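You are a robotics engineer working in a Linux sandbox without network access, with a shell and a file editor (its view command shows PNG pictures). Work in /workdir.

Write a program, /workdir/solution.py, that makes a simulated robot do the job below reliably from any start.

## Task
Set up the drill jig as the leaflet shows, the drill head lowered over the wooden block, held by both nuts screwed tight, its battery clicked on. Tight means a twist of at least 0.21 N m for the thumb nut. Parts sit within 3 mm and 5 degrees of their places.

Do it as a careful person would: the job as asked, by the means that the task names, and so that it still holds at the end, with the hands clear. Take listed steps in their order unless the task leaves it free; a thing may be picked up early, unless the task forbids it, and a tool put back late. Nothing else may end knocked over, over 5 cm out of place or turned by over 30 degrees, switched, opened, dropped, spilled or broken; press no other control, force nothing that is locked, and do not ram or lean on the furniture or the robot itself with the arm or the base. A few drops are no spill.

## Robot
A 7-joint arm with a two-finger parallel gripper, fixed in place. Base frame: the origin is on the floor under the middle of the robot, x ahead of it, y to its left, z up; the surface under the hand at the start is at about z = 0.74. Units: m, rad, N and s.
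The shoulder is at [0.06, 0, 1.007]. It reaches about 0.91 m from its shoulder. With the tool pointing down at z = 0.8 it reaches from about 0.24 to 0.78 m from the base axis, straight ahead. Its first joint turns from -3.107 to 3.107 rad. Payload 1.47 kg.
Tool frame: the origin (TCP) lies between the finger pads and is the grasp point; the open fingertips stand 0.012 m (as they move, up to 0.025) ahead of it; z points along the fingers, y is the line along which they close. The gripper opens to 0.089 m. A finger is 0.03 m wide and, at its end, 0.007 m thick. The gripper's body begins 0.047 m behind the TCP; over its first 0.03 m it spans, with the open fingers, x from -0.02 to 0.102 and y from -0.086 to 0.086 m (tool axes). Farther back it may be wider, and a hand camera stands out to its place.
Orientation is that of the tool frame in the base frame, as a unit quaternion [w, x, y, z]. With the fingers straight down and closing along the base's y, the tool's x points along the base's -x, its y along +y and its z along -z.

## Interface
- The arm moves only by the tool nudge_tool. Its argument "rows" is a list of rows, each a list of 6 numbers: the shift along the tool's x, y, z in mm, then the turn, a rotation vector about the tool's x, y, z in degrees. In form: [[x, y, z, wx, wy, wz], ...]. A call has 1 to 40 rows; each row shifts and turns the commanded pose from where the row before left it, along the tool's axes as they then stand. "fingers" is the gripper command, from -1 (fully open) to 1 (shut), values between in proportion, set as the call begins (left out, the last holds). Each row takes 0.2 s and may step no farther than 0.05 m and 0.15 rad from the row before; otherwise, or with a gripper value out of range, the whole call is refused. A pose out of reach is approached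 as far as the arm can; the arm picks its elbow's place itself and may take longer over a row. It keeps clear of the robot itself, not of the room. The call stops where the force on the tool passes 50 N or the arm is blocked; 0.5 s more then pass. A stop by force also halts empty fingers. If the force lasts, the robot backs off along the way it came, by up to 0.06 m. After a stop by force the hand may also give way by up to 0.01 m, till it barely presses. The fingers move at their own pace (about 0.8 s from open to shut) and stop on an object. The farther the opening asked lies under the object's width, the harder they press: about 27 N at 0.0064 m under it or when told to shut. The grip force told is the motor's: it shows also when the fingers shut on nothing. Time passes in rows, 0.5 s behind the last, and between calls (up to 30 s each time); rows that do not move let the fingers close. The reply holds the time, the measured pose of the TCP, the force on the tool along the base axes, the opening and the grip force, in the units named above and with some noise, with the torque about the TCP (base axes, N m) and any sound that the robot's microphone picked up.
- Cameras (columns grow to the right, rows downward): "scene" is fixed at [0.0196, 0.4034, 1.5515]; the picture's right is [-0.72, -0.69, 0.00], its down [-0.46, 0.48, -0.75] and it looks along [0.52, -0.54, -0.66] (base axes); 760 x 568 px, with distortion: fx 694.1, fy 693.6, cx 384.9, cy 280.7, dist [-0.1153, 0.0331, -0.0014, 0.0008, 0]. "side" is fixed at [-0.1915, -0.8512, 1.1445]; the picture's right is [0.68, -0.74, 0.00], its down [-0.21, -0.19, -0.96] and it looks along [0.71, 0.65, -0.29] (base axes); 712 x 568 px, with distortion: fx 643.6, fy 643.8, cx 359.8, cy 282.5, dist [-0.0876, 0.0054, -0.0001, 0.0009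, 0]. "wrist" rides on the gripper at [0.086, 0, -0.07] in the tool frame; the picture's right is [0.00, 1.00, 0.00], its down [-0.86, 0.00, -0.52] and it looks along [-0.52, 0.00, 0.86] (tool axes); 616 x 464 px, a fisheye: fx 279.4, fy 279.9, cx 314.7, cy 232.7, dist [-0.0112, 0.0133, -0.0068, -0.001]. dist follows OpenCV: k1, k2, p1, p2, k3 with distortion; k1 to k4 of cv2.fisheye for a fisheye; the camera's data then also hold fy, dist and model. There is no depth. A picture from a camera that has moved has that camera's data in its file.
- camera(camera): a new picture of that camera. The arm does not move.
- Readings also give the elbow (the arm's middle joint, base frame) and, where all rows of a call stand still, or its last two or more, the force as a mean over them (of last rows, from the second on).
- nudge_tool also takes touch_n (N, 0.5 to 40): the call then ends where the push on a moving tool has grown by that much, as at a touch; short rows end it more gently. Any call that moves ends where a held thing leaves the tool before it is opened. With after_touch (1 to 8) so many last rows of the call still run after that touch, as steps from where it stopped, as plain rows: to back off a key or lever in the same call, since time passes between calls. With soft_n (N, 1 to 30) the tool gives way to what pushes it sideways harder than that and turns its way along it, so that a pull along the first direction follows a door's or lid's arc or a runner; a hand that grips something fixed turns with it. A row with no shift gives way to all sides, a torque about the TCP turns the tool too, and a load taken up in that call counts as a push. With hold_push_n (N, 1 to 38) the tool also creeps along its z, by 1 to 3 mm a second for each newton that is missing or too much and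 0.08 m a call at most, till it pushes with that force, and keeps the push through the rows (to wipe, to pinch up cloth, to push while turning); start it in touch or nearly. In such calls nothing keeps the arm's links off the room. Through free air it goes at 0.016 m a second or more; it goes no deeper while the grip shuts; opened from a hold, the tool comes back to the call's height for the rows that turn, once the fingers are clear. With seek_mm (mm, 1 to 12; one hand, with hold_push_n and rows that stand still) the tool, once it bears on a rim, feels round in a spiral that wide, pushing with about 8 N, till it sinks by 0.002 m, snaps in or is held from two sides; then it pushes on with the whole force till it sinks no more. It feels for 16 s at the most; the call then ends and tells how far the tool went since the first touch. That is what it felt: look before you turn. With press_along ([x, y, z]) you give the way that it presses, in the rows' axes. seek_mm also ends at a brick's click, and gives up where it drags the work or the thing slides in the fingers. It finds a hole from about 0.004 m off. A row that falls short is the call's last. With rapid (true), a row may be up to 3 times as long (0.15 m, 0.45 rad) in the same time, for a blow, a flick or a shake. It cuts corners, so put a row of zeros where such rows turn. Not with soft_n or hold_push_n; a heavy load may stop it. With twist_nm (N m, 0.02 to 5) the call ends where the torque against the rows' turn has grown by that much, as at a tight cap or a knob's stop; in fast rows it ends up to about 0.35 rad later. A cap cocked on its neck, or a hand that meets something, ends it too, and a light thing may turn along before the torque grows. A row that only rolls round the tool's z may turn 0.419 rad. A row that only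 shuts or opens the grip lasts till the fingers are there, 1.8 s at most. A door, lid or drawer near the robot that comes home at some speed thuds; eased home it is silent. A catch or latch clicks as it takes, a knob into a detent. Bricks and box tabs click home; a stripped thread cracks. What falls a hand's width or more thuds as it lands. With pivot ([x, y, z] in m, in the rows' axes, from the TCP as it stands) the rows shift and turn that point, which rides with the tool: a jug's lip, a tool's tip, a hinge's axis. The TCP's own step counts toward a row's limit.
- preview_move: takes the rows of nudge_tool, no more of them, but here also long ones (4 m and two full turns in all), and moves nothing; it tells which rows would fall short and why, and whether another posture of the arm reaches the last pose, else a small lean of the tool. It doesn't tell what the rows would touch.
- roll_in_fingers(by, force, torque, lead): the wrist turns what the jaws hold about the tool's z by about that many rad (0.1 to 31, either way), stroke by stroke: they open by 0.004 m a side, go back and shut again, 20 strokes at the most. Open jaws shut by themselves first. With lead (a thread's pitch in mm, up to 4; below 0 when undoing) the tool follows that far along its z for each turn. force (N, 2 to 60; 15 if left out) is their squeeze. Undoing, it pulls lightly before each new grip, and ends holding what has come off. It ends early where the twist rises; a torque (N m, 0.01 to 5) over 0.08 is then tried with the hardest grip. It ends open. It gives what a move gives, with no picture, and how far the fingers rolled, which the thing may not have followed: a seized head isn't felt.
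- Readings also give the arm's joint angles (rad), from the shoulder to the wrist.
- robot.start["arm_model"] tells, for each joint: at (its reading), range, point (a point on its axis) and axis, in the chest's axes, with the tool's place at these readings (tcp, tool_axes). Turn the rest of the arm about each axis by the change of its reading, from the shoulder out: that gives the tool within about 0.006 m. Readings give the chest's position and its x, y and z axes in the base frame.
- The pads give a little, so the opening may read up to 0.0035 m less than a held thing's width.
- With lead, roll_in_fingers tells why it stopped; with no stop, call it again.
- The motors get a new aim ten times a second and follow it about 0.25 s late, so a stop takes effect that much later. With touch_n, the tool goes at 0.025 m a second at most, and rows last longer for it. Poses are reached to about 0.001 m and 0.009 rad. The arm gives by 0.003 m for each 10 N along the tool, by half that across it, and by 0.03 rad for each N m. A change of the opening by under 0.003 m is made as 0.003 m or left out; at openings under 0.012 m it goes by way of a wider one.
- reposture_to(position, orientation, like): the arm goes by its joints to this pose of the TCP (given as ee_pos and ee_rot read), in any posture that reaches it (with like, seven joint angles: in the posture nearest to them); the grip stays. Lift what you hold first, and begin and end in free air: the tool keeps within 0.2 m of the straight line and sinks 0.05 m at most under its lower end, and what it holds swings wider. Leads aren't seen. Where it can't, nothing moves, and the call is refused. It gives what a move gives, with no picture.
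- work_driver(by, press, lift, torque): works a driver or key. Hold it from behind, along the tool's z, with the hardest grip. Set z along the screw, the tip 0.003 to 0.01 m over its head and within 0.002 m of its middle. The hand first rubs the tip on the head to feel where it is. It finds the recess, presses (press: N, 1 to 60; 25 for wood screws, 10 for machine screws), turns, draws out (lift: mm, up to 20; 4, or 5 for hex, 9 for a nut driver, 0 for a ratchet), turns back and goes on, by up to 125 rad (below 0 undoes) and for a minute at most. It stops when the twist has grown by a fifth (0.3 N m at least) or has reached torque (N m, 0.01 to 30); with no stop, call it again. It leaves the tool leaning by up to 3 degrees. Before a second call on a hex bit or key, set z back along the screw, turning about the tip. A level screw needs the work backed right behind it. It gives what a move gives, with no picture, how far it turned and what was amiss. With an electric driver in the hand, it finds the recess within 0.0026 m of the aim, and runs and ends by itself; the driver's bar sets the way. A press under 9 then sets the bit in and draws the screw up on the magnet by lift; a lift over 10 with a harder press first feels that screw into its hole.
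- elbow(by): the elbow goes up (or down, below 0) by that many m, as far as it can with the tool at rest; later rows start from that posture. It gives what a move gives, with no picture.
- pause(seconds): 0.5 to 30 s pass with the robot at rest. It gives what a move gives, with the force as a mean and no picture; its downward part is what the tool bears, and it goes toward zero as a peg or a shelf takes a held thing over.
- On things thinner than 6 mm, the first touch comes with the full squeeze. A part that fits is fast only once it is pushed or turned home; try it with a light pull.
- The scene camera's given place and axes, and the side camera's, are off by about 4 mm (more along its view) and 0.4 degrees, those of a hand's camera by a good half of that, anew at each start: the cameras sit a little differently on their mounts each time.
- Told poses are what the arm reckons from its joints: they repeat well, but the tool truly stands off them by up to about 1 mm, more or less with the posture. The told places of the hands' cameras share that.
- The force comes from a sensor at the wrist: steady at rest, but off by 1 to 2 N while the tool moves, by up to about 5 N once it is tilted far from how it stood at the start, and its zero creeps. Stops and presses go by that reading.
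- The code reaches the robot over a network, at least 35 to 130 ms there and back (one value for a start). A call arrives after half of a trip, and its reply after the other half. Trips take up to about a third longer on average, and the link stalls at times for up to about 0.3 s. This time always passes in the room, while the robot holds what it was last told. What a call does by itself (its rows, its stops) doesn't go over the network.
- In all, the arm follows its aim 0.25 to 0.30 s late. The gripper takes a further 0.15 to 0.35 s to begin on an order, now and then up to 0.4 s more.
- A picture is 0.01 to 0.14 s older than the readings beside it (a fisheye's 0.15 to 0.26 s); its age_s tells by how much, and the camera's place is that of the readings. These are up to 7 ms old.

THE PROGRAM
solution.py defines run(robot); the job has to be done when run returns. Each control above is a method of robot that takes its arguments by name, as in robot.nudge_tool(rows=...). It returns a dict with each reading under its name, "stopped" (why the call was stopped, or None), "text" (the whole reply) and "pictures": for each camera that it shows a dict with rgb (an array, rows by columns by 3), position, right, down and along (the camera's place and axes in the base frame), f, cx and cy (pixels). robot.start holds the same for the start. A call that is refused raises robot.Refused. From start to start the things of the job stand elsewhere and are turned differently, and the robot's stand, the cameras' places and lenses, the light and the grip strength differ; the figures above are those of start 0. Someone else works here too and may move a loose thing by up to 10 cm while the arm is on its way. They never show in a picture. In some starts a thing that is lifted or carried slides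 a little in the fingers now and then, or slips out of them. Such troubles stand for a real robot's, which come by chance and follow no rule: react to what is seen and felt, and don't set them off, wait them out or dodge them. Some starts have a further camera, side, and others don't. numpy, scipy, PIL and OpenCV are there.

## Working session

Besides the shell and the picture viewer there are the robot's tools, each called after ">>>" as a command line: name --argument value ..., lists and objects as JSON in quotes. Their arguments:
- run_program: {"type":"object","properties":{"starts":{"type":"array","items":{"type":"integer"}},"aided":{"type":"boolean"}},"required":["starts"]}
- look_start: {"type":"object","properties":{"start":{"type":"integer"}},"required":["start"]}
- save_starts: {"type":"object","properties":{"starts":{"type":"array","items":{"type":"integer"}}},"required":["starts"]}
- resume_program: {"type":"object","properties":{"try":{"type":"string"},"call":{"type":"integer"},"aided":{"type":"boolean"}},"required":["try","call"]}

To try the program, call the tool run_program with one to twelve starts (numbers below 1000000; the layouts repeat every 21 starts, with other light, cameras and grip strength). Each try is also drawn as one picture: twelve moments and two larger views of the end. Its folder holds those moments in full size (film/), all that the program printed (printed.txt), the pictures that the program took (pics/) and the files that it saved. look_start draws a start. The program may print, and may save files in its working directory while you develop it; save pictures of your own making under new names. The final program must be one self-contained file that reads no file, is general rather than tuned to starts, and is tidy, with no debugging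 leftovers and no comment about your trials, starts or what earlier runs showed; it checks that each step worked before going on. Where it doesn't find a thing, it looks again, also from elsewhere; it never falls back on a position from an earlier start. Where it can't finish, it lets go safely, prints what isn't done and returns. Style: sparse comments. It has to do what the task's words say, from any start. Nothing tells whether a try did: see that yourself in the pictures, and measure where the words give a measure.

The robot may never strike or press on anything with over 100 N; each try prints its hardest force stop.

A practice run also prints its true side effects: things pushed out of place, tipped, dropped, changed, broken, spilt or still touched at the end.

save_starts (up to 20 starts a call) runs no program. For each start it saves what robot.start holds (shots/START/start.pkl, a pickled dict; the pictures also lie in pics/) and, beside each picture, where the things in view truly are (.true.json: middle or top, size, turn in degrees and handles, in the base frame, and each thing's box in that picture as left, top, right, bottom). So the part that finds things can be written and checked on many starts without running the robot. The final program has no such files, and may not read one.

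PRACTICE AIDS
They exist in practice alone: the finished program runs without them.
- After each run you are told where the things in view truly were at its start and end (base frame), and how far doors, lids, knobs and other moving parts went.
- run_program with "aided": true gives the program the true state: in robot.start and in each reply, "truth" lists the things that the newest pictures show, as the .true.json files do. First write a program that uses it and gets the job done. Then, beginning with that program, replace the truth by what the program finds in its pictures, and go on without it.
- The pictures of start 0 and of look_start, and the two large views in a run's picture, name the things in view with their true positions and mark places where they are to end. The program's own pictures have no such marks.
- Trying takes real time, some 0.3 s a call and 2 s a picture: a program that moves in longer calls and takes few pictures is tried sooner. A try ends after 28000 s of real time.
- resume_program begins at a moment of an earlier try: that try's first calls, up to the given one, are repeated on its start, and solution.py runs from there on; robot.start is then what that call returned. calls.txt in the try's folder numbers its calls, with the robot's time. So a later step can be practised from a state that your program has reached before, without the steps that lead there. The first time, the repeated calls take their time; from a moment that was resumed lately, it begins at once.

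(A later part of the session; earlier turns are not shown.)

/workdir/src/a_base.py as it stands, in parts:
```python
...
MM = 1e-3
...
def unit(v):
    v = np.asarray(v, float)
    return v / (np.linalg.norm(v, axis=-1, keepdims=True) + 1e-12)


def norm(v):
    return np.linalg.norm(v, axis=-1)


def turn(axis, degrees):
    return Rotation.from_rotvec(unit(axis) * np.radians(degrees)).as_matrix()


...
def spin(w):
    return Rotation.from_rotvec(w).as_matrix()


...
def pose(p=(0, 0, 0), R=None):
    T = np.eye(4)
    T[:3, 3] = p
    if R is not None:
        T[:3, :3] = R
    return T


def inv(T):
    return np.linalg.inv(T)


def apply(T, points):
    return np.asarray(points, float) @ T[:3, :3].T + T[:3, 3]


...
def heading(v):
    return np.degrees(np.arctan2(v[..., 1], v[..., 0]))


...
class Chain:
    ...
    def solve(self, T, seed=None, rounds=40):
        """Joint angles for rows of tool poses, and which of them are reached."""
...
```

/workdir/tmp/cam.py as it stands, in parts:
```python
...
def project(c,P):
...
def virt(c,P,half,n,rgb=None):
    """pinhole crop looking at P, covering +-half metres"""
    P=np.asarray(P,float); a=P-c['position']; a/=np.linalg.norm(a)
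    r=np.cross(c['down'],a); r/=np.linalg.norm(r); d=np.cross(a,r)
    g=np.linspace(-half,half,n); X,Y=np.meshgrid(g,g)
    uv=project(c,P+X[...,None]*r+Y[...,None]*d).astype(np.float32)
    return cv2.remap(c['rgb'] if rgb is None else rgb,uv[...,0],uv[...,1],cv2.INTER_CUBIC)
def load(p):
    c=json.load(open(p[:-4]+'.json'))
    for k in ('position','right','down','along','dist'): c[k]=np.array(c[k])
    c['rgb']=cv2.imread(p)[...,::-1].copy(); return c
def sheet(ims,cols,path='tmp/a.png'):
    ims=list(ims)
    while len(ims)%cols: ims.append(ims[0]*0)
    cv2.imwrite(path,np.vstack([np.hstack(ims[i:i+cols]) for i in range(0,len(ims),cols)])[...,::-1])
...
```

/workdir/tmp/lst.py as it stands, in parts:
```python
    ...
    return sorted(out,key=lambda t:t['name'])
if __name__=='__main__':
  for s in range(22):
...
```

View /workdir/tmp/a.png

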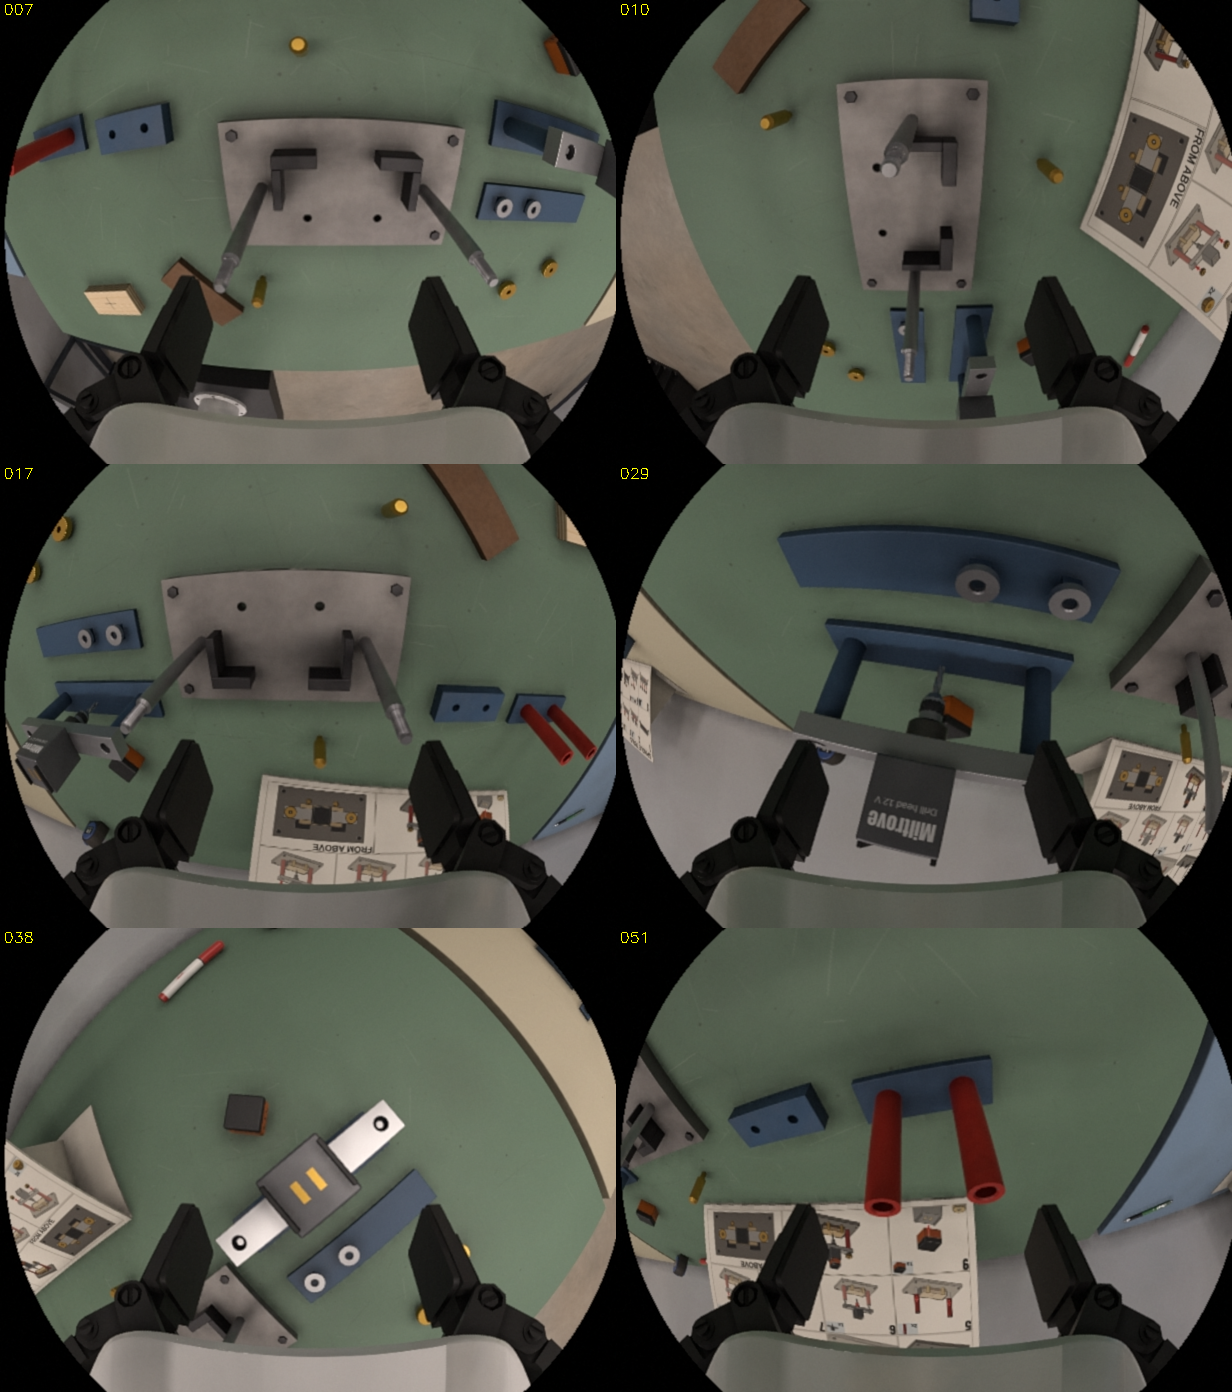

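View /workdir/tmp/b.png

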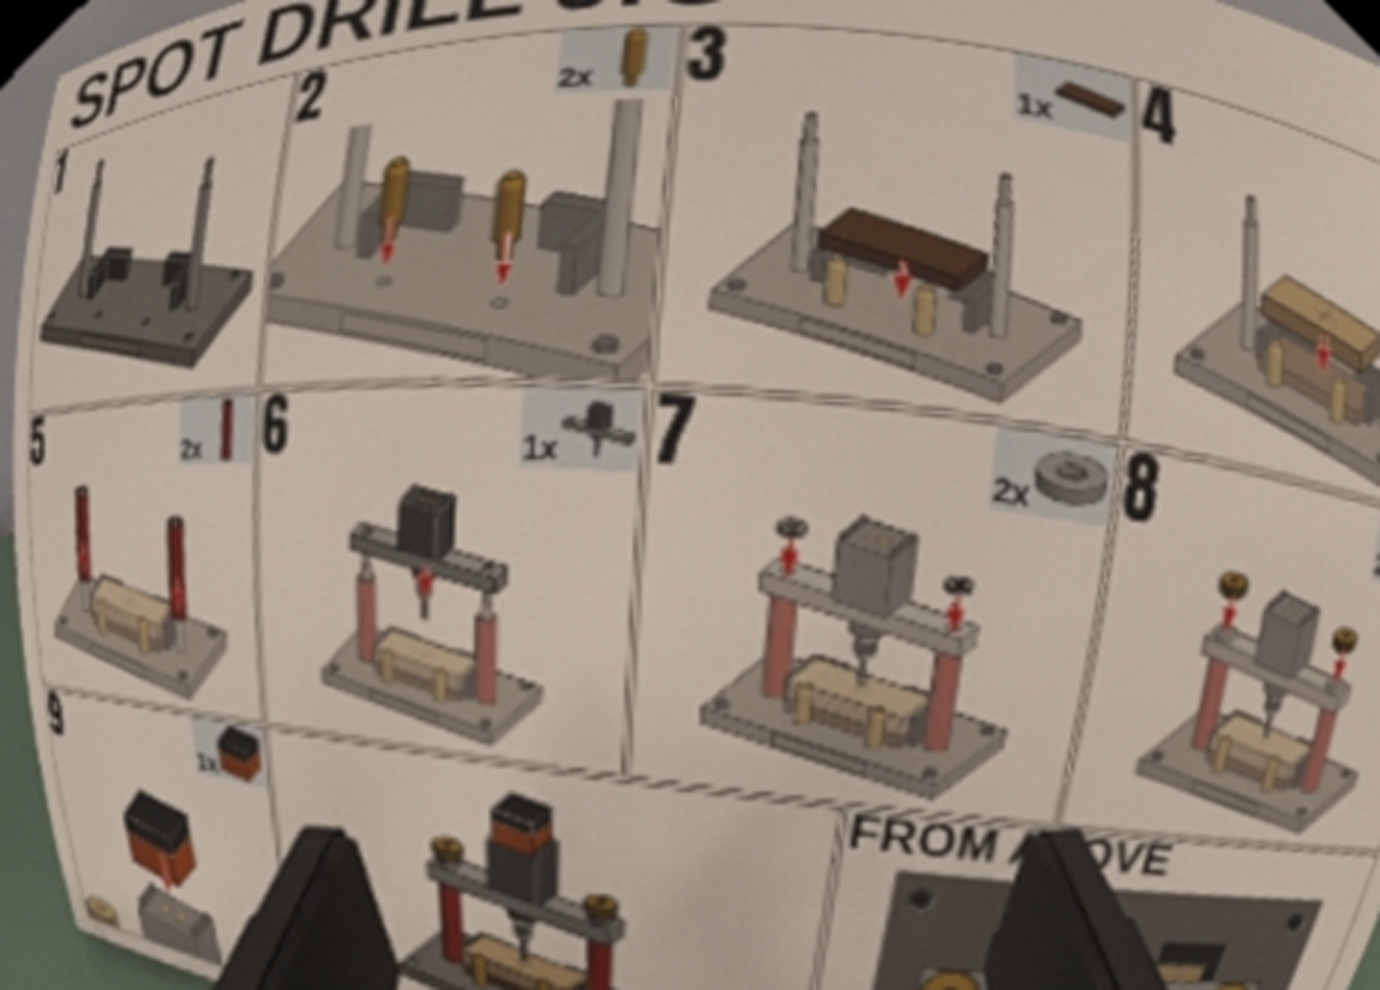

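```bash
cd /workdir; cat >> tmp/cam.py <<'E'
def ray(c,uv):
    K=np.array([[c['f'],0,c['cx']],[0,c['fy'],c['cy']],[0,0,1]])
    p=np.array(uv,float).reshape(-1,1,2)
    n=(cv2.fisheye.undistortPoints(p,K,c['dist']) if c['model']=='fisheye' else cv2.undistortPoints(p,K,c['dist']))[:,0]
    d=n[:,:1]*c['right']+n[:,1:]*c['down']+c['along']; return d/np.linalg.norm(d,axis=1,keepdims=True)
def tri(*obs):
    A=np.zeros((3,3));b=np.zeros(3)
    for c,uv in obs:
        d=ray(c,uv)[0]; M=np.eye(3)-np.outer(d,d); A+=M; b+=M@c['position']
    return np.linalg.solve(A,b)
def plane(c,O,U,V,hu,hv,res,grid=0.01):
    O,U,V=map(np.array,(O,U,V))
    a=np.arange(-hu,hu,res); b=np.arange(hv,-hv,-res); A,B=np.meshgrid(a,b)
    uv=project(c,O+A[...,None]*U+B[...,None]*V).astype(np.float32)
    im=cv2.remap(c['rgb'],uv[...,0],uv[...,1],cv2.INTER_CUBIC)
    im=(255*(im/255.)**0.7).astype('uint8')
    for i in range(-40,41):
        for j in range(-40,41):
            cv2.circle(im,(int(round((i*grid+hu)/res)),int(round((hv-j*grid)/res))),1 if (i%5 or j%5) else 2,(255,0,0) if i and j else (0,255,255),-1)
    return im
E
cat > tmp/t.py <<'E'
from cam import *
np.set_printoptions(precision=1,suppress=True)
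L=lambda n: load(f'runs/005_start18/pics/{n:03d}_wrist.png')
a,b,c=L(7),L(10),L(17)
for n,o in dict(c1=[(a,(219,122)),(b,(372,80))],c2=[(a,(464,128)),(b,(356,290))],c3=[(a,(445,245)),(b,(247,290)),(c,(162,116))],h1=[(a,(307,218)),(b,(261,168)),(c,(320,142))],h2=[(a,(377,218)),(b,(266,233)),(c,(242,142))],p1=[(a,(220,289)),(b,(274,170)),(c,(406,276))],p2=[(a,(493,283)),(b,(291,380)),(c,(124,265))],f=[(a,(316,149)),(b,(341,185)),(c,(309,226))]).items(): print(n,tri(*o)*1000)
ims=[plane(a,[.61,-.22,.785],[0,-1,0],[1,0,0],.12,.075,.0004),
plane(c,[.61,-.22,.84],[0,-1,0],[0,0,1],.12,.075,.0004),
plane(L(29),[.66,-.505,.83],[0,-1,0],[0,0,1],.12,.075,.0004),
plane(L(38),[.66,-.505,.895],[0,-1,0],[1,0,0],.06,.0375,.0002),
plane(L(29),[.57,-.51,.748],[0,-1,0],[1,0,0],.12,.075,.0004),
plane(L(51),[.665,.04,.748],[0,-1,0],[1,0,0],.12,.075,.0004)]
sheet([i[:375,:600] for i in ims],2)
sheet([virt(L(21),[.462,-.159,.764],.035,300),virt(L(29),[.711,-.211,.764],.035,300),virt(L(42),[.766,-.498,.757],.04,300),virt(L(33),[.433,-.508,.748],.025,300),virt(L(29),[.57,-.485,.758],.02,300),virt(L(10),[.61,-.145,.88],.025,300),virt(L(51),[.665,.07,.84],.02,300),virt(L(42),[.66,-.505,.85],.06,300)],4,'tmp/b.png')
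E
python3 tmp/t.py
```

```text
c1 [ 651.4 -131.7  744.4]
c2 [ 651.4 -367.8  748.9]
c3 [ 517.  -370.7  749.8]
h1 [ 550.5 -215.   749.7]
h2 [ 549.7 -287.3  748.8]
p1 [ 584.6 -171.2  893.2]
p2 [ 582.8 -331.5  893.3]
f [ 626.  -224.4  770.1]
```

View /workdir/tmp/a.png

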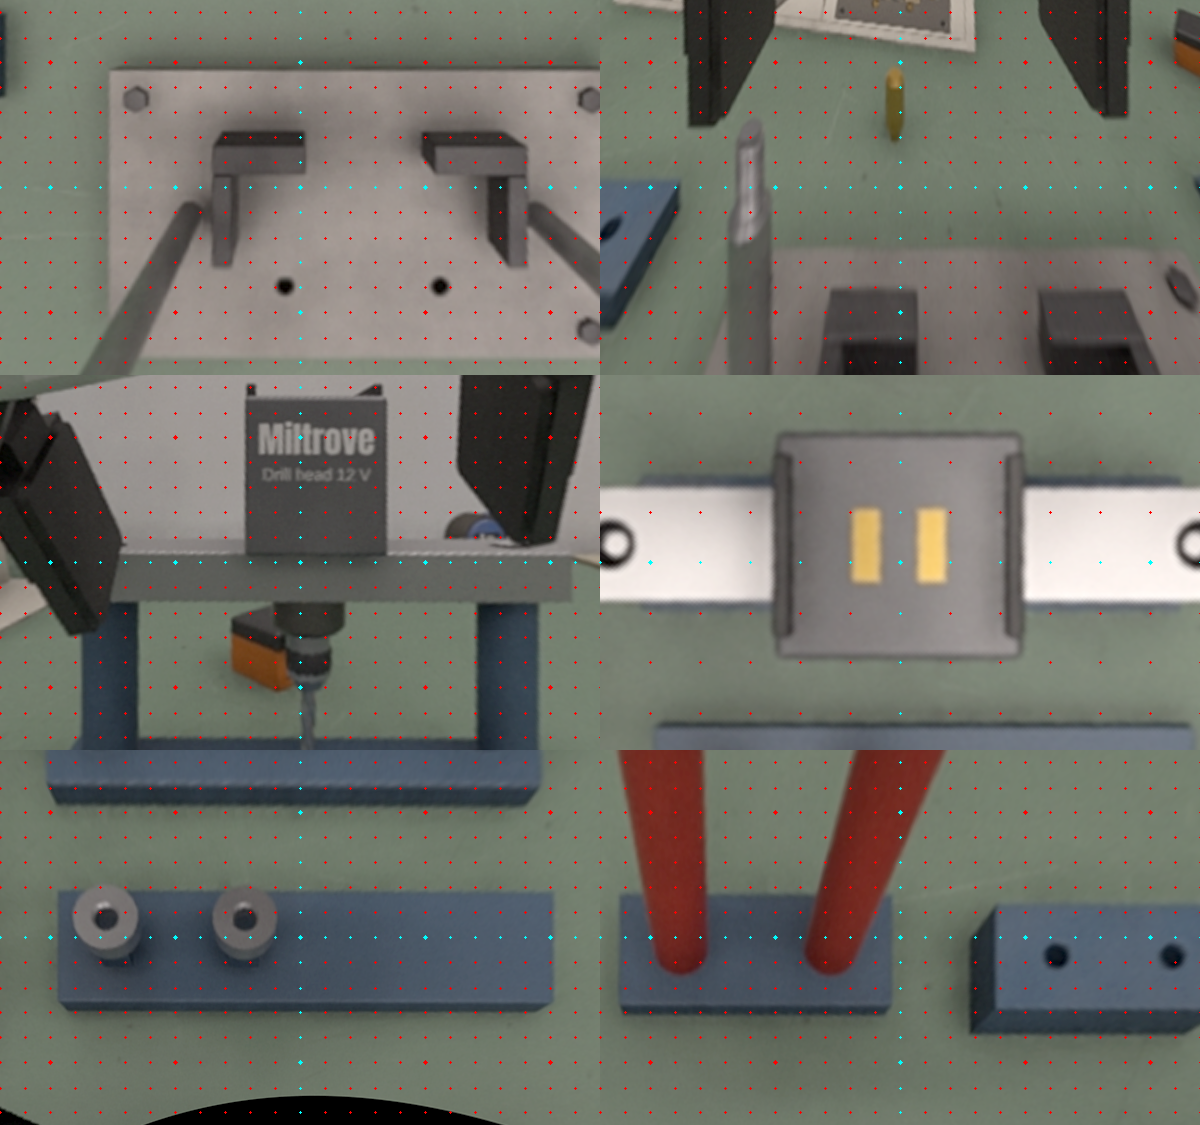

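View /workdir/tmp/b.png

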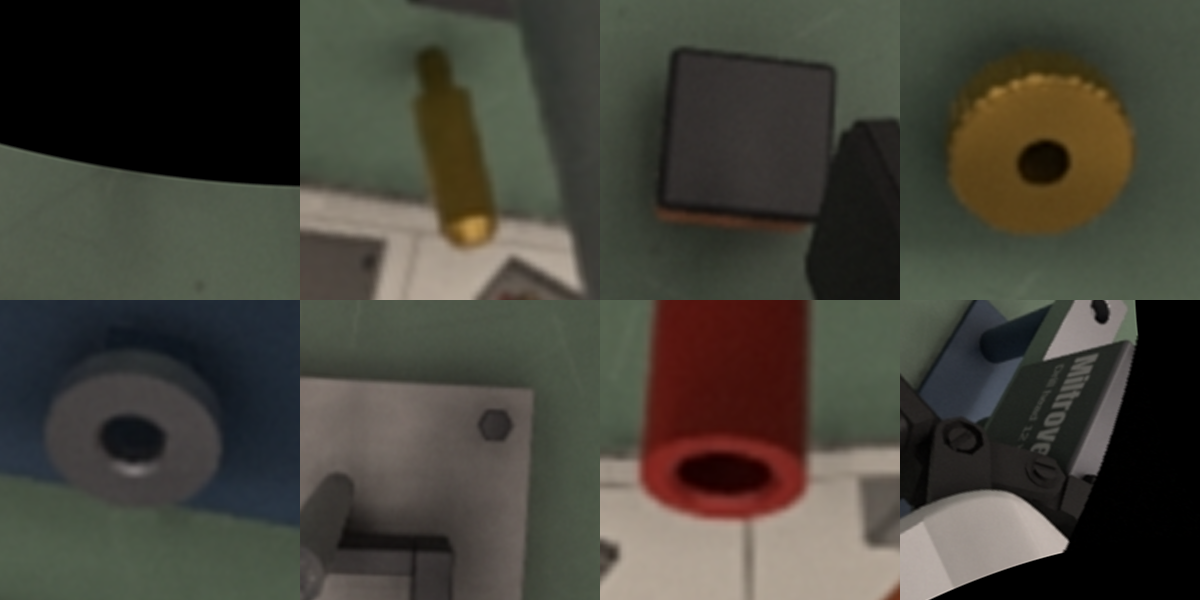

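```bash
cd /workdir; python3 - <<'E'
import pickle
for s in (6,7,14,5,11): 
    st=pickle.load(open(f'shots/{s}/start.pkl','rb')); print(s,[(k,c['position'].round(2),c['along'].round(2),c['f']) for k,c in st['pictures'].items() if k!='wrist'],st['ee_pos'])
E
cat > tmp/survey.py <<'E'

import pickle, time
D=np.diag([1.,-1,-1])
def run(robot):
    ch=Chain(robot.start); log=[]; out=open('log.txt','w')
    S={'r':robot.start}
    def cur():
        r=S['r']; q=r['ee_rot']; return pose(r['ee_pos'],Rotation.from_quat(q[1:]+q[:1]).as_matrix())
    def snap(c='wrist'): log.append((S['r'],robot.camera(camera=c)['pictures'][c]))
    def go(p,yaw,tilt=0,bear=0,look='wrist'):
        T=pose(p,turn(turn(Z,bear)@Y,-tilt)@turn(Z,yaw)@D)
        q,ok=ch.solve(T[None])
        x=Rotation.from_matrix(T[:3,:3]).as_quat()
        try: r=robot.reposture_to(position=list(map(float,p)),orientation=[float(v) for v in (x[3],*x[:3])],like=q[0].tolist())
        except robot.Refused as e:
            print('refused',e,p,ok); return
        S['r']=r
        if r['stopped']: print(p,r['stopped'])
        if look: snap(look)
    def grip(f):
        S['r']=r=robot.nudge_tool(rows=[[0]*6],fingers=f); print(f,r['width'],r['time_s'])
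    c=robot.start['pictures']['side']
    p=np.array([0.25,-0.55 if c['position'][1]<0 else 0.5,0.92]); b=heading(c['position']-p)
    go([0.4,p[1]/2,1.1],b,look=None)
    go(p,b,look='side'); snap()
    go(p,b+90,look='side')
    grip(0); snap(); grip(-0.5); snap(); grip(-1); snap()
    go(p,b+180,look='side'); grip(1)
    go([0.4,-0.4,1.0],-50,look=None)
    go([0.45,-0.55,0.82],130,30,-50)
    go([0.47,-0.53,0.81],-50,20,-50)
    go([0.47,-0.55,0.82],40,25,-90)
    go([0.6,-0.4,1.0],-30,look=None)
    go([0.71,-0.31,0.87],-30,30,-30)
    go([0.71,-0.31,0.87],60,25,-50)
    go([0.70,-0.35,0.88],-120,25,10)
    go([0.62,-0.36,0.89],-120,10,10)
    pickle.dump(log,open('log.pkl','wb'))
E
cat src/a_base.py tmp/survey.py > solution.py
```

```text
6 [('scene', array([ 0.09, -0.54,  1.7 ]), array([ 0.39,  0.42, -0.82]), 515.0), ('side', array([ 0.13, -0.96,  1.23]), array([ 0.4 ,  0.82, -0.41]), 564.5)] [0.4125, 0.3388, 1.0588]
7 [('scene', array([-0.16, -0.66,  1.48]), array([ 0.67,  0.47, -0.57]), 586.8), ('side', array([0.17, 0.62, 1.33]), array([ 0.37, -0.76, -0.54]), 655.8)] [0.3268, 0.1426, 1.1331]
14 [('scene', array([ 0.2 , -0.9 ,  1.52]), array([ 0.32,  0.65, -0.69]), 496.3), ('side', array([-0.  ,  0.93,  1.45]), array([ 0.4 , -0.78, -0.48]), 706.6)] [0.36, 0.1141, 1.1382]
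5 [('scene', array([ 0.02, -0.81,  1.48]), array([ 0.5 ,  0.55, -0.67]), 534.1), ('side', array([ 0.02, -1.39,  1.26]), array([ 0.39,  0.87, -0.3 ]), 706.6)] [0.3977, 0.0987, 1.0589]
11 [('scene', array([0.28, 0.67, 1.41]), array([ 0.32, -0.76, -0.56]), 643.1), ('side', array([ 0.22, -0.93,  1.16]), array([ 0.33,  0.89, -0.3 ]), 627.0)] [0.3234, -0.2316, 1.1402]
```

>>> run_program --starts '[6]'

```text
start 6: the program ran to its end; ended at 44 s after 31 calls; force stops 0; side effects: none; picture: runs/006_start6/film.png
truly, at the start (base frame, m): waste board middle [0.698, 0.209, 0.746], turned -122.0 degrees; wooden block middle [0.434, 0.258, 0.749], turned 9.0 degrees; stop pin middle [0.625, -0.124, 0.764], turned -143.0 degrees; depth sleeve middle [0.615, 0.28, 0.797], turned -90.0 degrees; thick washer middle [0.52, -0.285, 0.758], turned -90.0 degrees; stop pin middle [0.682, -0.074, 0.764], turned 90.0 degrees; depth sleeve middle [0.615, 0.22, 0.797], turned -90.0 degrees; thick washer middle [0.516, -0.379, 0.75], turned -111.0 degrees; small drill head middle [0.733, -0.323, 0.763], turned 157.0 degrees; thumb nut middle [0.512, -0.429, 0.756], turned -94.0 degrees; thumb nut middle [0.321, -0.311, 0.748], turned 45.0 degrees; battery pack middle [0.507, -0.581, 0.757], turned -46.0 degrees
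truly, at the end (base frame, m): waste board middle [0.698, 0.209, 0.746], turned -122.0 degrees; wooden block middle [0.434, 0.258, 0.749], turned 9.0 degrees; stop pin middle [0.625, -0.124, 0.764], turned -143.0 degrees; depth sleeve middle [0.615, 0.28, 0.797], turned -90.0 degrees; thick washer middle [0.52, -0.285, 0.758], turned -90.0 degrees; stop pin middle [0.682, -0.074, 0.764], turned 90.0 degrees; depth sleeve middle [0.615, 0.22, 0.797], turned -90.0 degrees; thick washer middle [0.516, -0.379, 0.75], turned -111.0 degrees; small drill head middle [0.733, -0.323, 0.763], turned 157.0 degrees; thumb nut middle [0.512, -0.429, 0.756], turned -94.0 degrees; thumb nut middle [0.321, -0.311, 0.748], turned 45.0 degrees; battery pack middle [0.507, -0.581, 0.757], turned -46.0 degrees; marker pen middle [0.98, -0.42, 0.749], turned -78.0 degrees; leaflet middle [0.889, -0.01, 0.873], turned -98.0 degrees
0 0.0442 10.7
-0.5 0.0672 12.2
-1 0.089 13.4
1 0.0 17.9
```

```bash
cd /workdir; cat > tmp/t.py <<'E'
from cam import *
from scipy.spatial.transform import Rotation
L=pickle.load(open('runs/006_start6/log.pkl','rb'))
ims=[]
for i,ax in ((0,1),(2,0),(6,1)):
    r,c=L[i]; q=r['ee_rot']; R=Rotation.from_quat(q[1:]+q[:1]).as_matrix()
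    ims.append(plane(c,np.array(r['ee_pos'])-R[:,2]*.15,R[:,ax],-R[:,2],.13,.19,.0006)[:630,:430])
sheet(ims,3)
B=[.507,-.581,.757];H=[.733,-.323,.763]
sheet([np.hstack([virt(L[i][1],B,.04,300) for i in (7,8,9)]+[virt(L[7][1],[.512,-.429,.756],.03,300)]),np.hstack([virt(L[i][1],H,.11,400) for i in (10,11,12)])],1,'tmp/b.png')
a=np.radians(157);U=np.array([np.cos(a),np.sin(a),0]);V=np.array([np.sin(a),-np.cos(a),0])
sheet([plane(L[11][1],H,U,V,.11,.085,.0003)],1,'tmp/c.png')
E
python3 tmp/t.py
```

```text
(no output)
```

View /workdir/tmp/a.png

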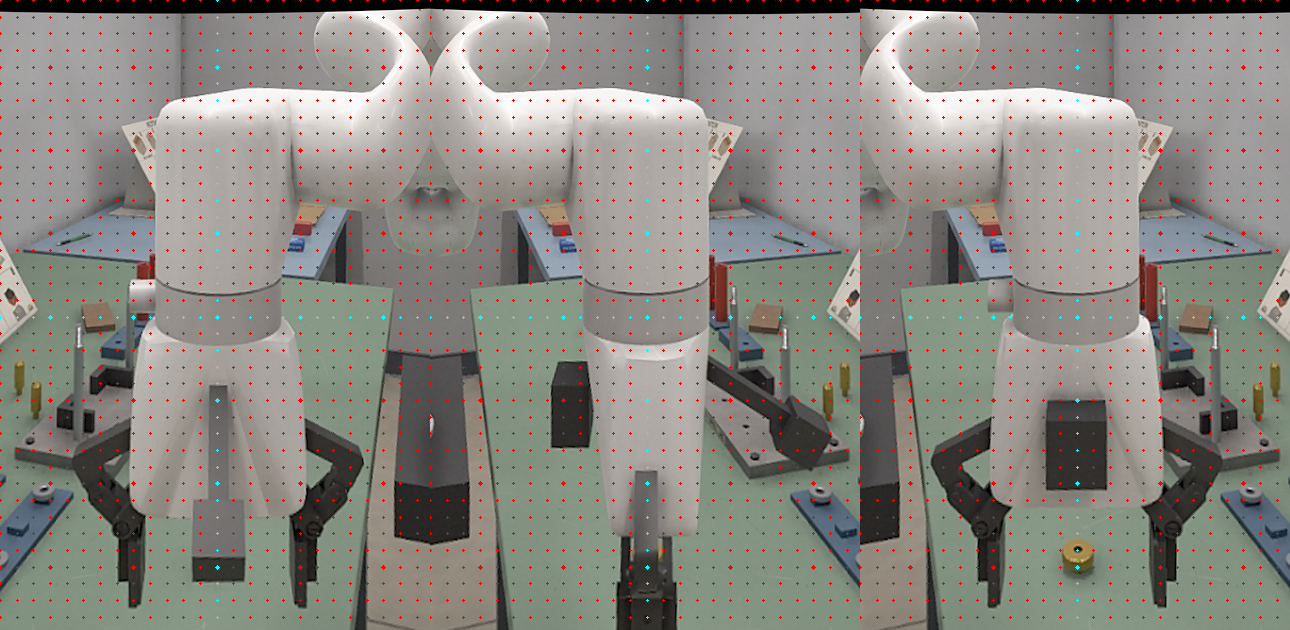

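View /workdir/tmp/b.png

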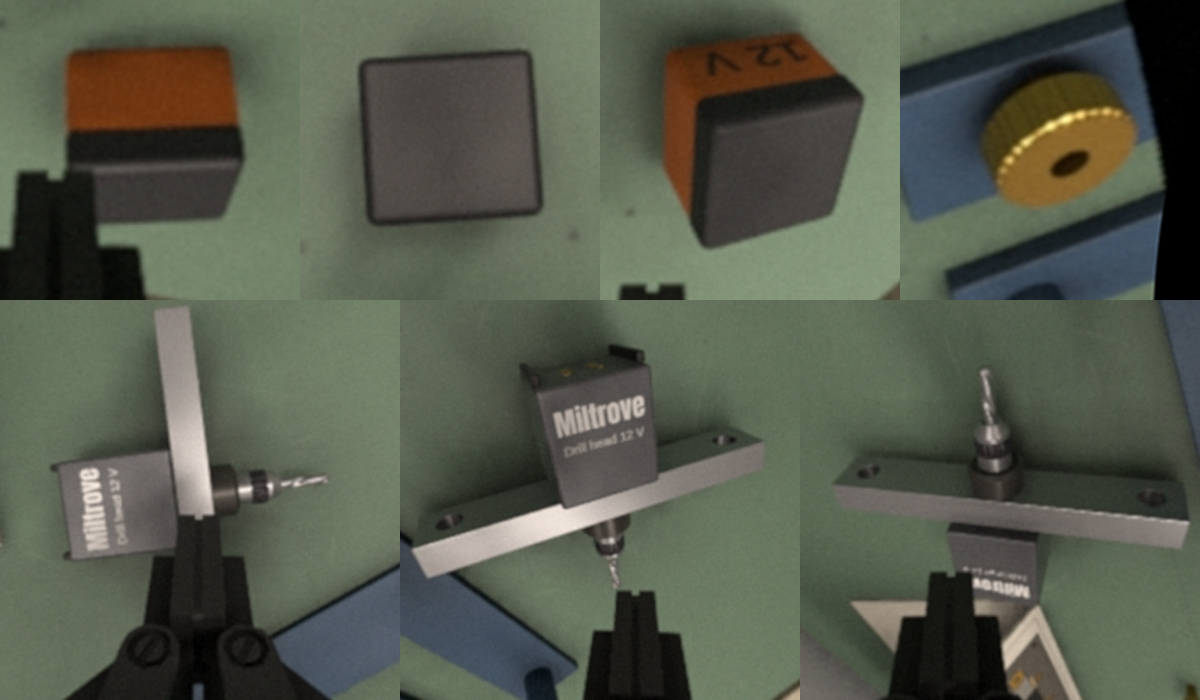

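View /workdir/tmp/c.png

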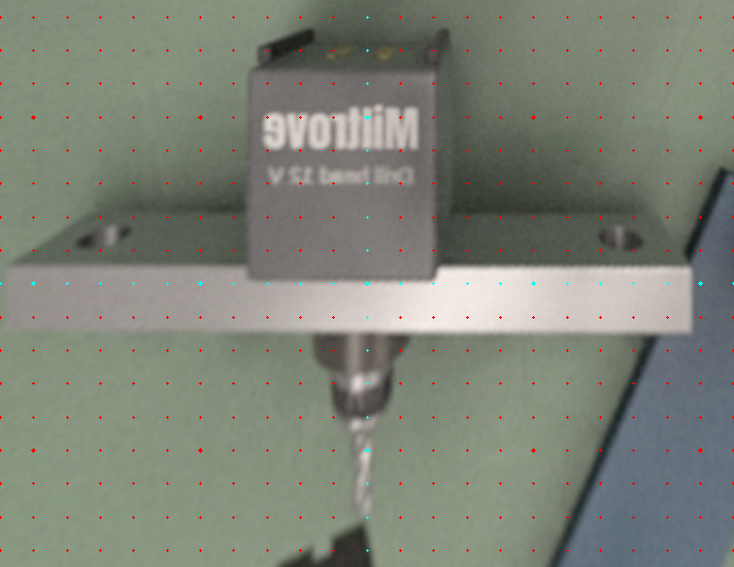

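```bash
cd /workdir; cat > src/b_shapes.py <<'E'


# ---------------------------------------------------------------- shapes (sizes given in mm)

def spread(length, pitch):
    n = int(length / pitch + 1.37)
    return (np.arange(n) + 0.5) / n


def circle(centre, radius, pitch):
    a = 2 * np.pi * spread(max(2 * np.pi * radius, 10 * pitch), pitch)
    out = np.stack([np.cos(a), np.sin(a), 0 * a], 1)
    return centre + radius * out, np.cross(Z, out)


def lattice(low, high, pitch):
    ticks = [np.linspace(a, b, int(np.ceil((b - a) / pitch)) + 1) for a, b in zip(low, high)]
    return np.stack(np.meshgrid(*ticks, indexing="ij"), -1)


class Box:
    def __init__(self, x, y, z, colour=None):
        spans = np.array([(-s / 2, s / 2) if np.isscalar(s) else sorted(s) for s in (x, y, z)]) * MM
        self.centre, self.half, self.colour = spans.mean(1), np.ptp(spans, axis=1) / 2, colour

    def distance(self, p):
        d = np.abs(p - self.centre) - self.half
        return norm(np.maximum(d, 0)) + np.minimum(d.max(-1), 0)

    def hit(self, eye, rays, shrink=0.0):
        """Where along each ray it is entered; inf for a miss."""
        rays = np.where(np.abs(rays) < 1e-9, 1e-9, rays)
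        mid, reach = (self.centre - eye) / rays, np.maximum(self.half - shrink, 0) / np.abs(rays)
        near, far = (mid - reach).max(-1), (mid + reach).min(-1)
        return np.where((near < far) & (far > 0), near, np.inf)

    def edges(self, eye, pitch):
        for k, a, b in itertools.product(range(3), (-1, 1), (-1, 1)):
            s = spread(2 * self.half[k], pitch)
            corner = np.roll(np.stack([2 * s - 1, a + 0 * s, b + 0 * s], 1), k, 1)
            yield self.centre + corner * self.half, np.tile(np.eye(3)[k], (len(s), 1))

    def skin(self, pitch):
        p = lattice(-self.half, self.half, pitch).reshape(-1, 3)
        return p[(np.abs(p) > self.half - 1e-6).any(1)] + self.centre


class Rod:
    """A round piece along z; a pair of diameters makes it a cone."""

    def __init__(self, diameter, z, colour=None, x=0, y=0):
        self.ends = np.broadcast_to(diameter, 2) * MM / 2
        self.centre, self.colour = np.array([x, y, np.mean(z)]) * MM, colour
        self.half = np.array([self.ends.mean(), self.ends.mean(), (z[1] - z[0]) * MM / 2])

    def distance(self, p):
        p = p - self.centre
        d = np.stack([norm(p[..., :2]) - self.half[0], np.abs(p[..., 2]) - self.half[2]], -1)
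        return norm(np.maximum(d, 0)) + np.minimum(d.max(-1), 0)

    def hit(self, eye, rays, shrink=0.0):
        rays = np.where(np.abs(rays) < 1e-9, 1e-9, rays)
        to = self.centre - eye
        flat = np.sum(rays[..., :2] ** 2, -1)
        mid = rays[..., :2] @ to[:2] / flat
        chord = np.sqrt(np.maximum(mid ** 2 - (to[:2] @ to[:2] - (self.ends.min() - shrink) ** 2) / flat, 0))
        level, reach = to[2] / rays[..., 2], (self.half[2] - shrink) / np.abs(rays[..., 2])
        near, far = np.maximum(mid - chord, level - reach), np.minimum(mid + chord, level + reach)
        return np.where((near < far) & (far > 0), near, np.inf)

    def edges(self, eye, pitch):
        for radius, sign in zip(self.ends, (-1, 1)):
            yield circle(self.centre + sign * self.half[2] * Z, radius, pitch)
        to = eye - self.centre
        s = spread(2 * self.half[2], pitch)[:, None]
        if norm(to[:2]) > 1.2 * self.half[0]:
            for sign in (-1, 1):
                a = np.arctan2(to[1], to[0]) + sign * np.arccos(self.half[0] / norm(to[:2]))
                out = np.array([np.cos(a), np.sin(a), 0])
                foot, top = self.ends[0] * out - self.half[2] * Z, self.ends[1] * out + self.half[2] * Z
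                yield self.centre + foot + s * (top - foot), np.tile(unit(top - foot), (len(s), 1))

    def skin(self, pitch):
        levels = np.linspace(0, 1, int(np.ceil(2 * self.half[2] / pitch)) + 1)
        rings = [(s, np.interp(s, (0, 1), self.ends)) for s in levels]
        rings += [(s, r) for s in (0, 1) for r in np.arange(self.ends[s] - pitch, 0, -pitch)]
        return np.vstack([circle(self.centre + (2 * s - 1) * self.half[2] * Z, r, pitch)[0] for s, r in rings])


class Shape:
    """Solid pieces, and the mouths of holes as (x, y, z, diameter)."""

    def __init__(self, pieces, mouths=()):
        self.pieces, self.mouths = pieces, np.array(mouths) * MM
        self.low = np.min([p.centre - p.half for p in pieces], 0)
        self.high = np.max([p.centre + p.half for p in pieces], 0)
        self.radius = norm(np.maximum(-self.low, self.high))
        self.colours = sorted({p.colour for p in pieces if p.colour})
        self.skin = np.vstack([p.skin(np.clip(self.radius / 10, 3 * MM, 8 * MM)) for p in pieces])

    def distance(self, p):
        return np.min([piece.distance(p) for piece in self.pieces], 0)

    def hit(self, eye, rays, shrink=0.0):
        return np.min([piece.hit(eye, rays, shrink) for piece in self.pieces], 0)

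    def edges(self, eye, pitch):
        lines = [e for piece in self.pieces for e in piece.edges(eye, pitch)]
        lines += [circle(m[:3], m[3] / 2, pitch) for m in self.mouths]
        return np.vstack([p for p, _ in lines]), np.vstack([t for _, t in lines])
E
cat > tmp/dims.py <<'E'
import sys,pickle; sys.path.insert(0,'src')
exec(open('src/a_base.py').read()); exec(open('src/b_shapes.py').read())
import cam
np.set_printoptions(precision=2,suppress=True,linewidth=200)
def moved(c,m):
    R=np.stack([c['right'],c['down'],c['along']],1); R=Rotation.from_matrix(R).as_matrix()
    c=dict(c); c['position']=c['position']+R@m[:3]*MM; R=R@spin(np.radians(m[3:6]))
    c['right'],c['down'],c['along']=R.T
    if len(m)>6: c['f']=c['f']*(1+m[6]/100); c['fy']=c['fy']*(1+m[6]/100)
    return c
def peaks(img,uv,n,k):
    t=np.arange(-k-1.5,k+1.6,0.5)
    P=(uv[:,None]+t[None,:,None]*n[:,None]).astype(np.float32)
    s=cv2.remap(img,P[...,0],P[...,1],cv2.INTER_CUBIC)
    g=norm(s[:,2:]-s[:,:-2]); t=t[1:-1]
    a,b,c=g[:,:-2],g[:,1:-1],g[:,2:]
    pk=(b>=a)&(b>c); off=t[1:-1]+0.25*(a-c)/np.minimum(a-2*b+c,-1e-6)
    return off,np.where(pk&(b>2.5),np.minimum(b/12,1),0)
def fit(model,P,free,views,sig=(4,3,2,1.5,1,1,.7,.7,.5,.5),pitch=.002,show=None):
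    """model(P,i)-> list of (shape,T); P['m*'] mount"""
    P=dict(P); P0=dict(P)
    def ev(P,i):
        c=moved(views[i],np.array([P.get(views[i].get('tag','m')+str(k),0) for k in range(7)])); o=[];tt=[]; M=model(P,i)
        for sh,T in M:
            p,t=sh.edges(apply(inv(T),c['position']),pitch); o.append(apply(T,p)); tt.append(t@T[:3,:3].T)
        return c,np.vstack(o),np.vstack(tt),M
    for s in sig:
        A=[];b=[];W=[];dr=[]
        for i,v in enumerate(views):
            c,p,t,M=ev(P,i); uv=cam.project(c,p); d=unit(cam.project(c,p+1e-4*t)-uv); n=d[:,::-1]*[1,-1]
            ok=(uv>8).all(1)&(uv[:,0]<608)&(uv[:,1]<400)&(norm(uv-[314.7,232.7])<295)
            for sh,T in M: ok&=sh.hit(apply(inv(T),c['position']),(p-c['position'])@T[:3,:3],1e-4)>1
            fx=np.abs(uv[:,0]-312)
            ok&=~((uv[:,1]>250)&(fx<60+(uv[:,1]-250)*.5)) if v.get('shut') else ~((uv[:,1]>268)&(fx>85)&(fx<140+(uv[:,1]-268)*.8))
            img=cv2.GaussianBlur(v['rgb'].astype(np.float32),(0,0),0.6)
            off,st=peaks(img,uv[ok],n[ok],3*s)
            j=np.argmax(st*np.exp(-off**2/(4*s*s)),1); r=off[np.arange(len(j)),j]; w=st[np.arange(len(j)),j]/(1+(r/s)**2)**2
            r=np.where(w>0,r,0)
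            J=[]
            for k in free:
                Q=dict(P);Q[k]=Q.get(k,0)+1e-3; c2,p2,_,_=ev(Q,i)
                J.append(np.sum((cam.project(c2,p2[ok])-uv[ok])*n[ok],1)/1e-3 if len(p2)==len(p) else 0*r)
            A.append(np.array(J).T);b.append(r);W.append(w);dr.append((v,uv[ok],w))
        A,b,W=np.vstack(A),np.hstack(b),np.hstack(W)
        lam=np.array([0.3/free[k]**2 for k in free]); H=A.T@(A*W[:,None])+np.diag(lam)
        dx=np.linalg.solve(H,A.T@(W*b)+lam*np.array([P0.get(k,0)-P.get(k,0) for k in free]))
        for k,d in zip(free,dx): P[k]=P.get(k,0)+d
    print('rms %.2f'%np.sqrt(np.sum(W*b*b)/W.sum()),' '.join('%s=%.2f'%(k,P[k]) for k in free))
    if show is not None:
        for v,uv,w in dr:
            c=(uv.min(0)+uv.max(0))/2; h=np.ptp(uv,axis=0).max()/2+6; N=400; k=N/2/h
            im=cv2.warpAffine(v['rgb'],np.array([[k,0,N/2-k*c[0]],[0,k,N/2-k*c[1]]]),(N,N),flags=cv2.INTER_CUBIC)
            im=(255*(im/255.)**0.7).astype('uint8')
            for a,ww in zip((uv-c)*k+N/2,w): cv2.circle(im,(int(round(a[0])),int(round(a[1]))),1 if k>3 else 0,(0,255,255) if ww>.2 else (255,0,0),-1)
            show.append(im)
    return P
def at(P,n,tilt=0): return pose(np.array([P[n+'x'],P[n+'y'],P[n+'z']])*MM,turn(Z,P.get(n+'a',0))@turn(X,tilt))
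def jig(P):
    g=P
    return Shape([Box(g['L'],g['W'],(-g['T'],0))]+[p for s in(-1,1) for p in(
      Rod(g['pd'],(0,g['ph']),x=s*g['px']),Rod(g['td'],(g['ph']+2,g['th']),x=s*g['px']),
      Box((s*g['f0'],s*g['f2']),(g['g1'],g['g2']),(0,g['fh'])),Box((s*g['f1'],s*g['f2']),(g['g0'],g['g1']),(0,g['fh'])))],
      [(s*g['hx'],g['hy'],0,g['hd']) for s in(-1,1)])
L=lambda n: cam.load(f'runs/005_start18/pics/{n:03d}_wrist.png')
if __name__=='__main__':
    P=dict(jx=584,jy=-251,jz=752,ja=-90,L=232,W=130,T=12,pd=12,ph=120,td=8,th=141,px=79,f0=26,f1=56,f2=64,g0=-20,g1=26,g2=38,fh=25,hx=35,hy=-34,hd=8)
    V=[L(n) for n in (3,7,10,14,17)]
    fr={k:10 for k in P}; fr.update({'m%d'%k:3 if k<3 else .3 for k in range(6)})
    ims=[]; M=lambda P,i:[(jig(P),at(P,'j'))]
    P=fit(M,P,fr,V,sig=(6,5,4,3,2),pitch=.003)
    P=fit(M,P,fr,V,show=ims,pitch=.003)
    fr['m6']=1; fit(M,P,fr,V,sig=(1,.7,.5,.5),pitch=.003)
    cam.sheet(ims[1:4],3)
E
time python3 tmp/dims.py
```

```text
rms 0.39 jx=585.19 jy=-250.54 jz=757.29 ja=-90.14 L=229.29 W=129.59 T=1.08 pd=11.73 ph=114.25 td=6.42 th=139.06 px=78.20 f0=26.23 f1=56.18 f2=63.85 g0=-11.66 g1=26.16 g2=37.89 fh=25.31 hx=34.99 hy=-32.80 hd=7.94 m0=1.98 m1=2.03 m2=1.10 m3=-0.19 m4=0.10 m5=0.05
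rms 0.20 jx=585.13 jy=-250.53 jz=757.87 ja=-90.21 L=229.42 W=129.63 T=0.74 pd=11.70 ph=114.02 td=6.03 th=139.19 px=78.14 f0=26.32 f1=56.29 f2=63.82 g0=-11.58 g1=26.17 g2=37.82 fh=25.42 hx=35.02 hy=-32.79 hd=7.92 m0=2.12 m1=2.48 m2=0.55 m3=-0.16 m4=0.05 m5=0.12
rms 0.20 jx=585.12 jy=-250.52 jz=758.12 ja=-90.21 L=229.38 W=129.62 T=0.77 pd=11.70 ph=114.25 td=6.00 th=139.42 px=78.14 f0=26.32 f1=56.29 f2=63.82 g0=-11.58 g1=26.17 g2=37.82 fh=25.46 hx=35.00 hy=-32.79 hd=7.93 m0=2.13 m1=2.91 m2=-0.37 m3=-0.10 m4=0.05 m5=0.12 m6=0.27
real	0m19.252s
user	0m21.159s
sys	0m0.112s
```

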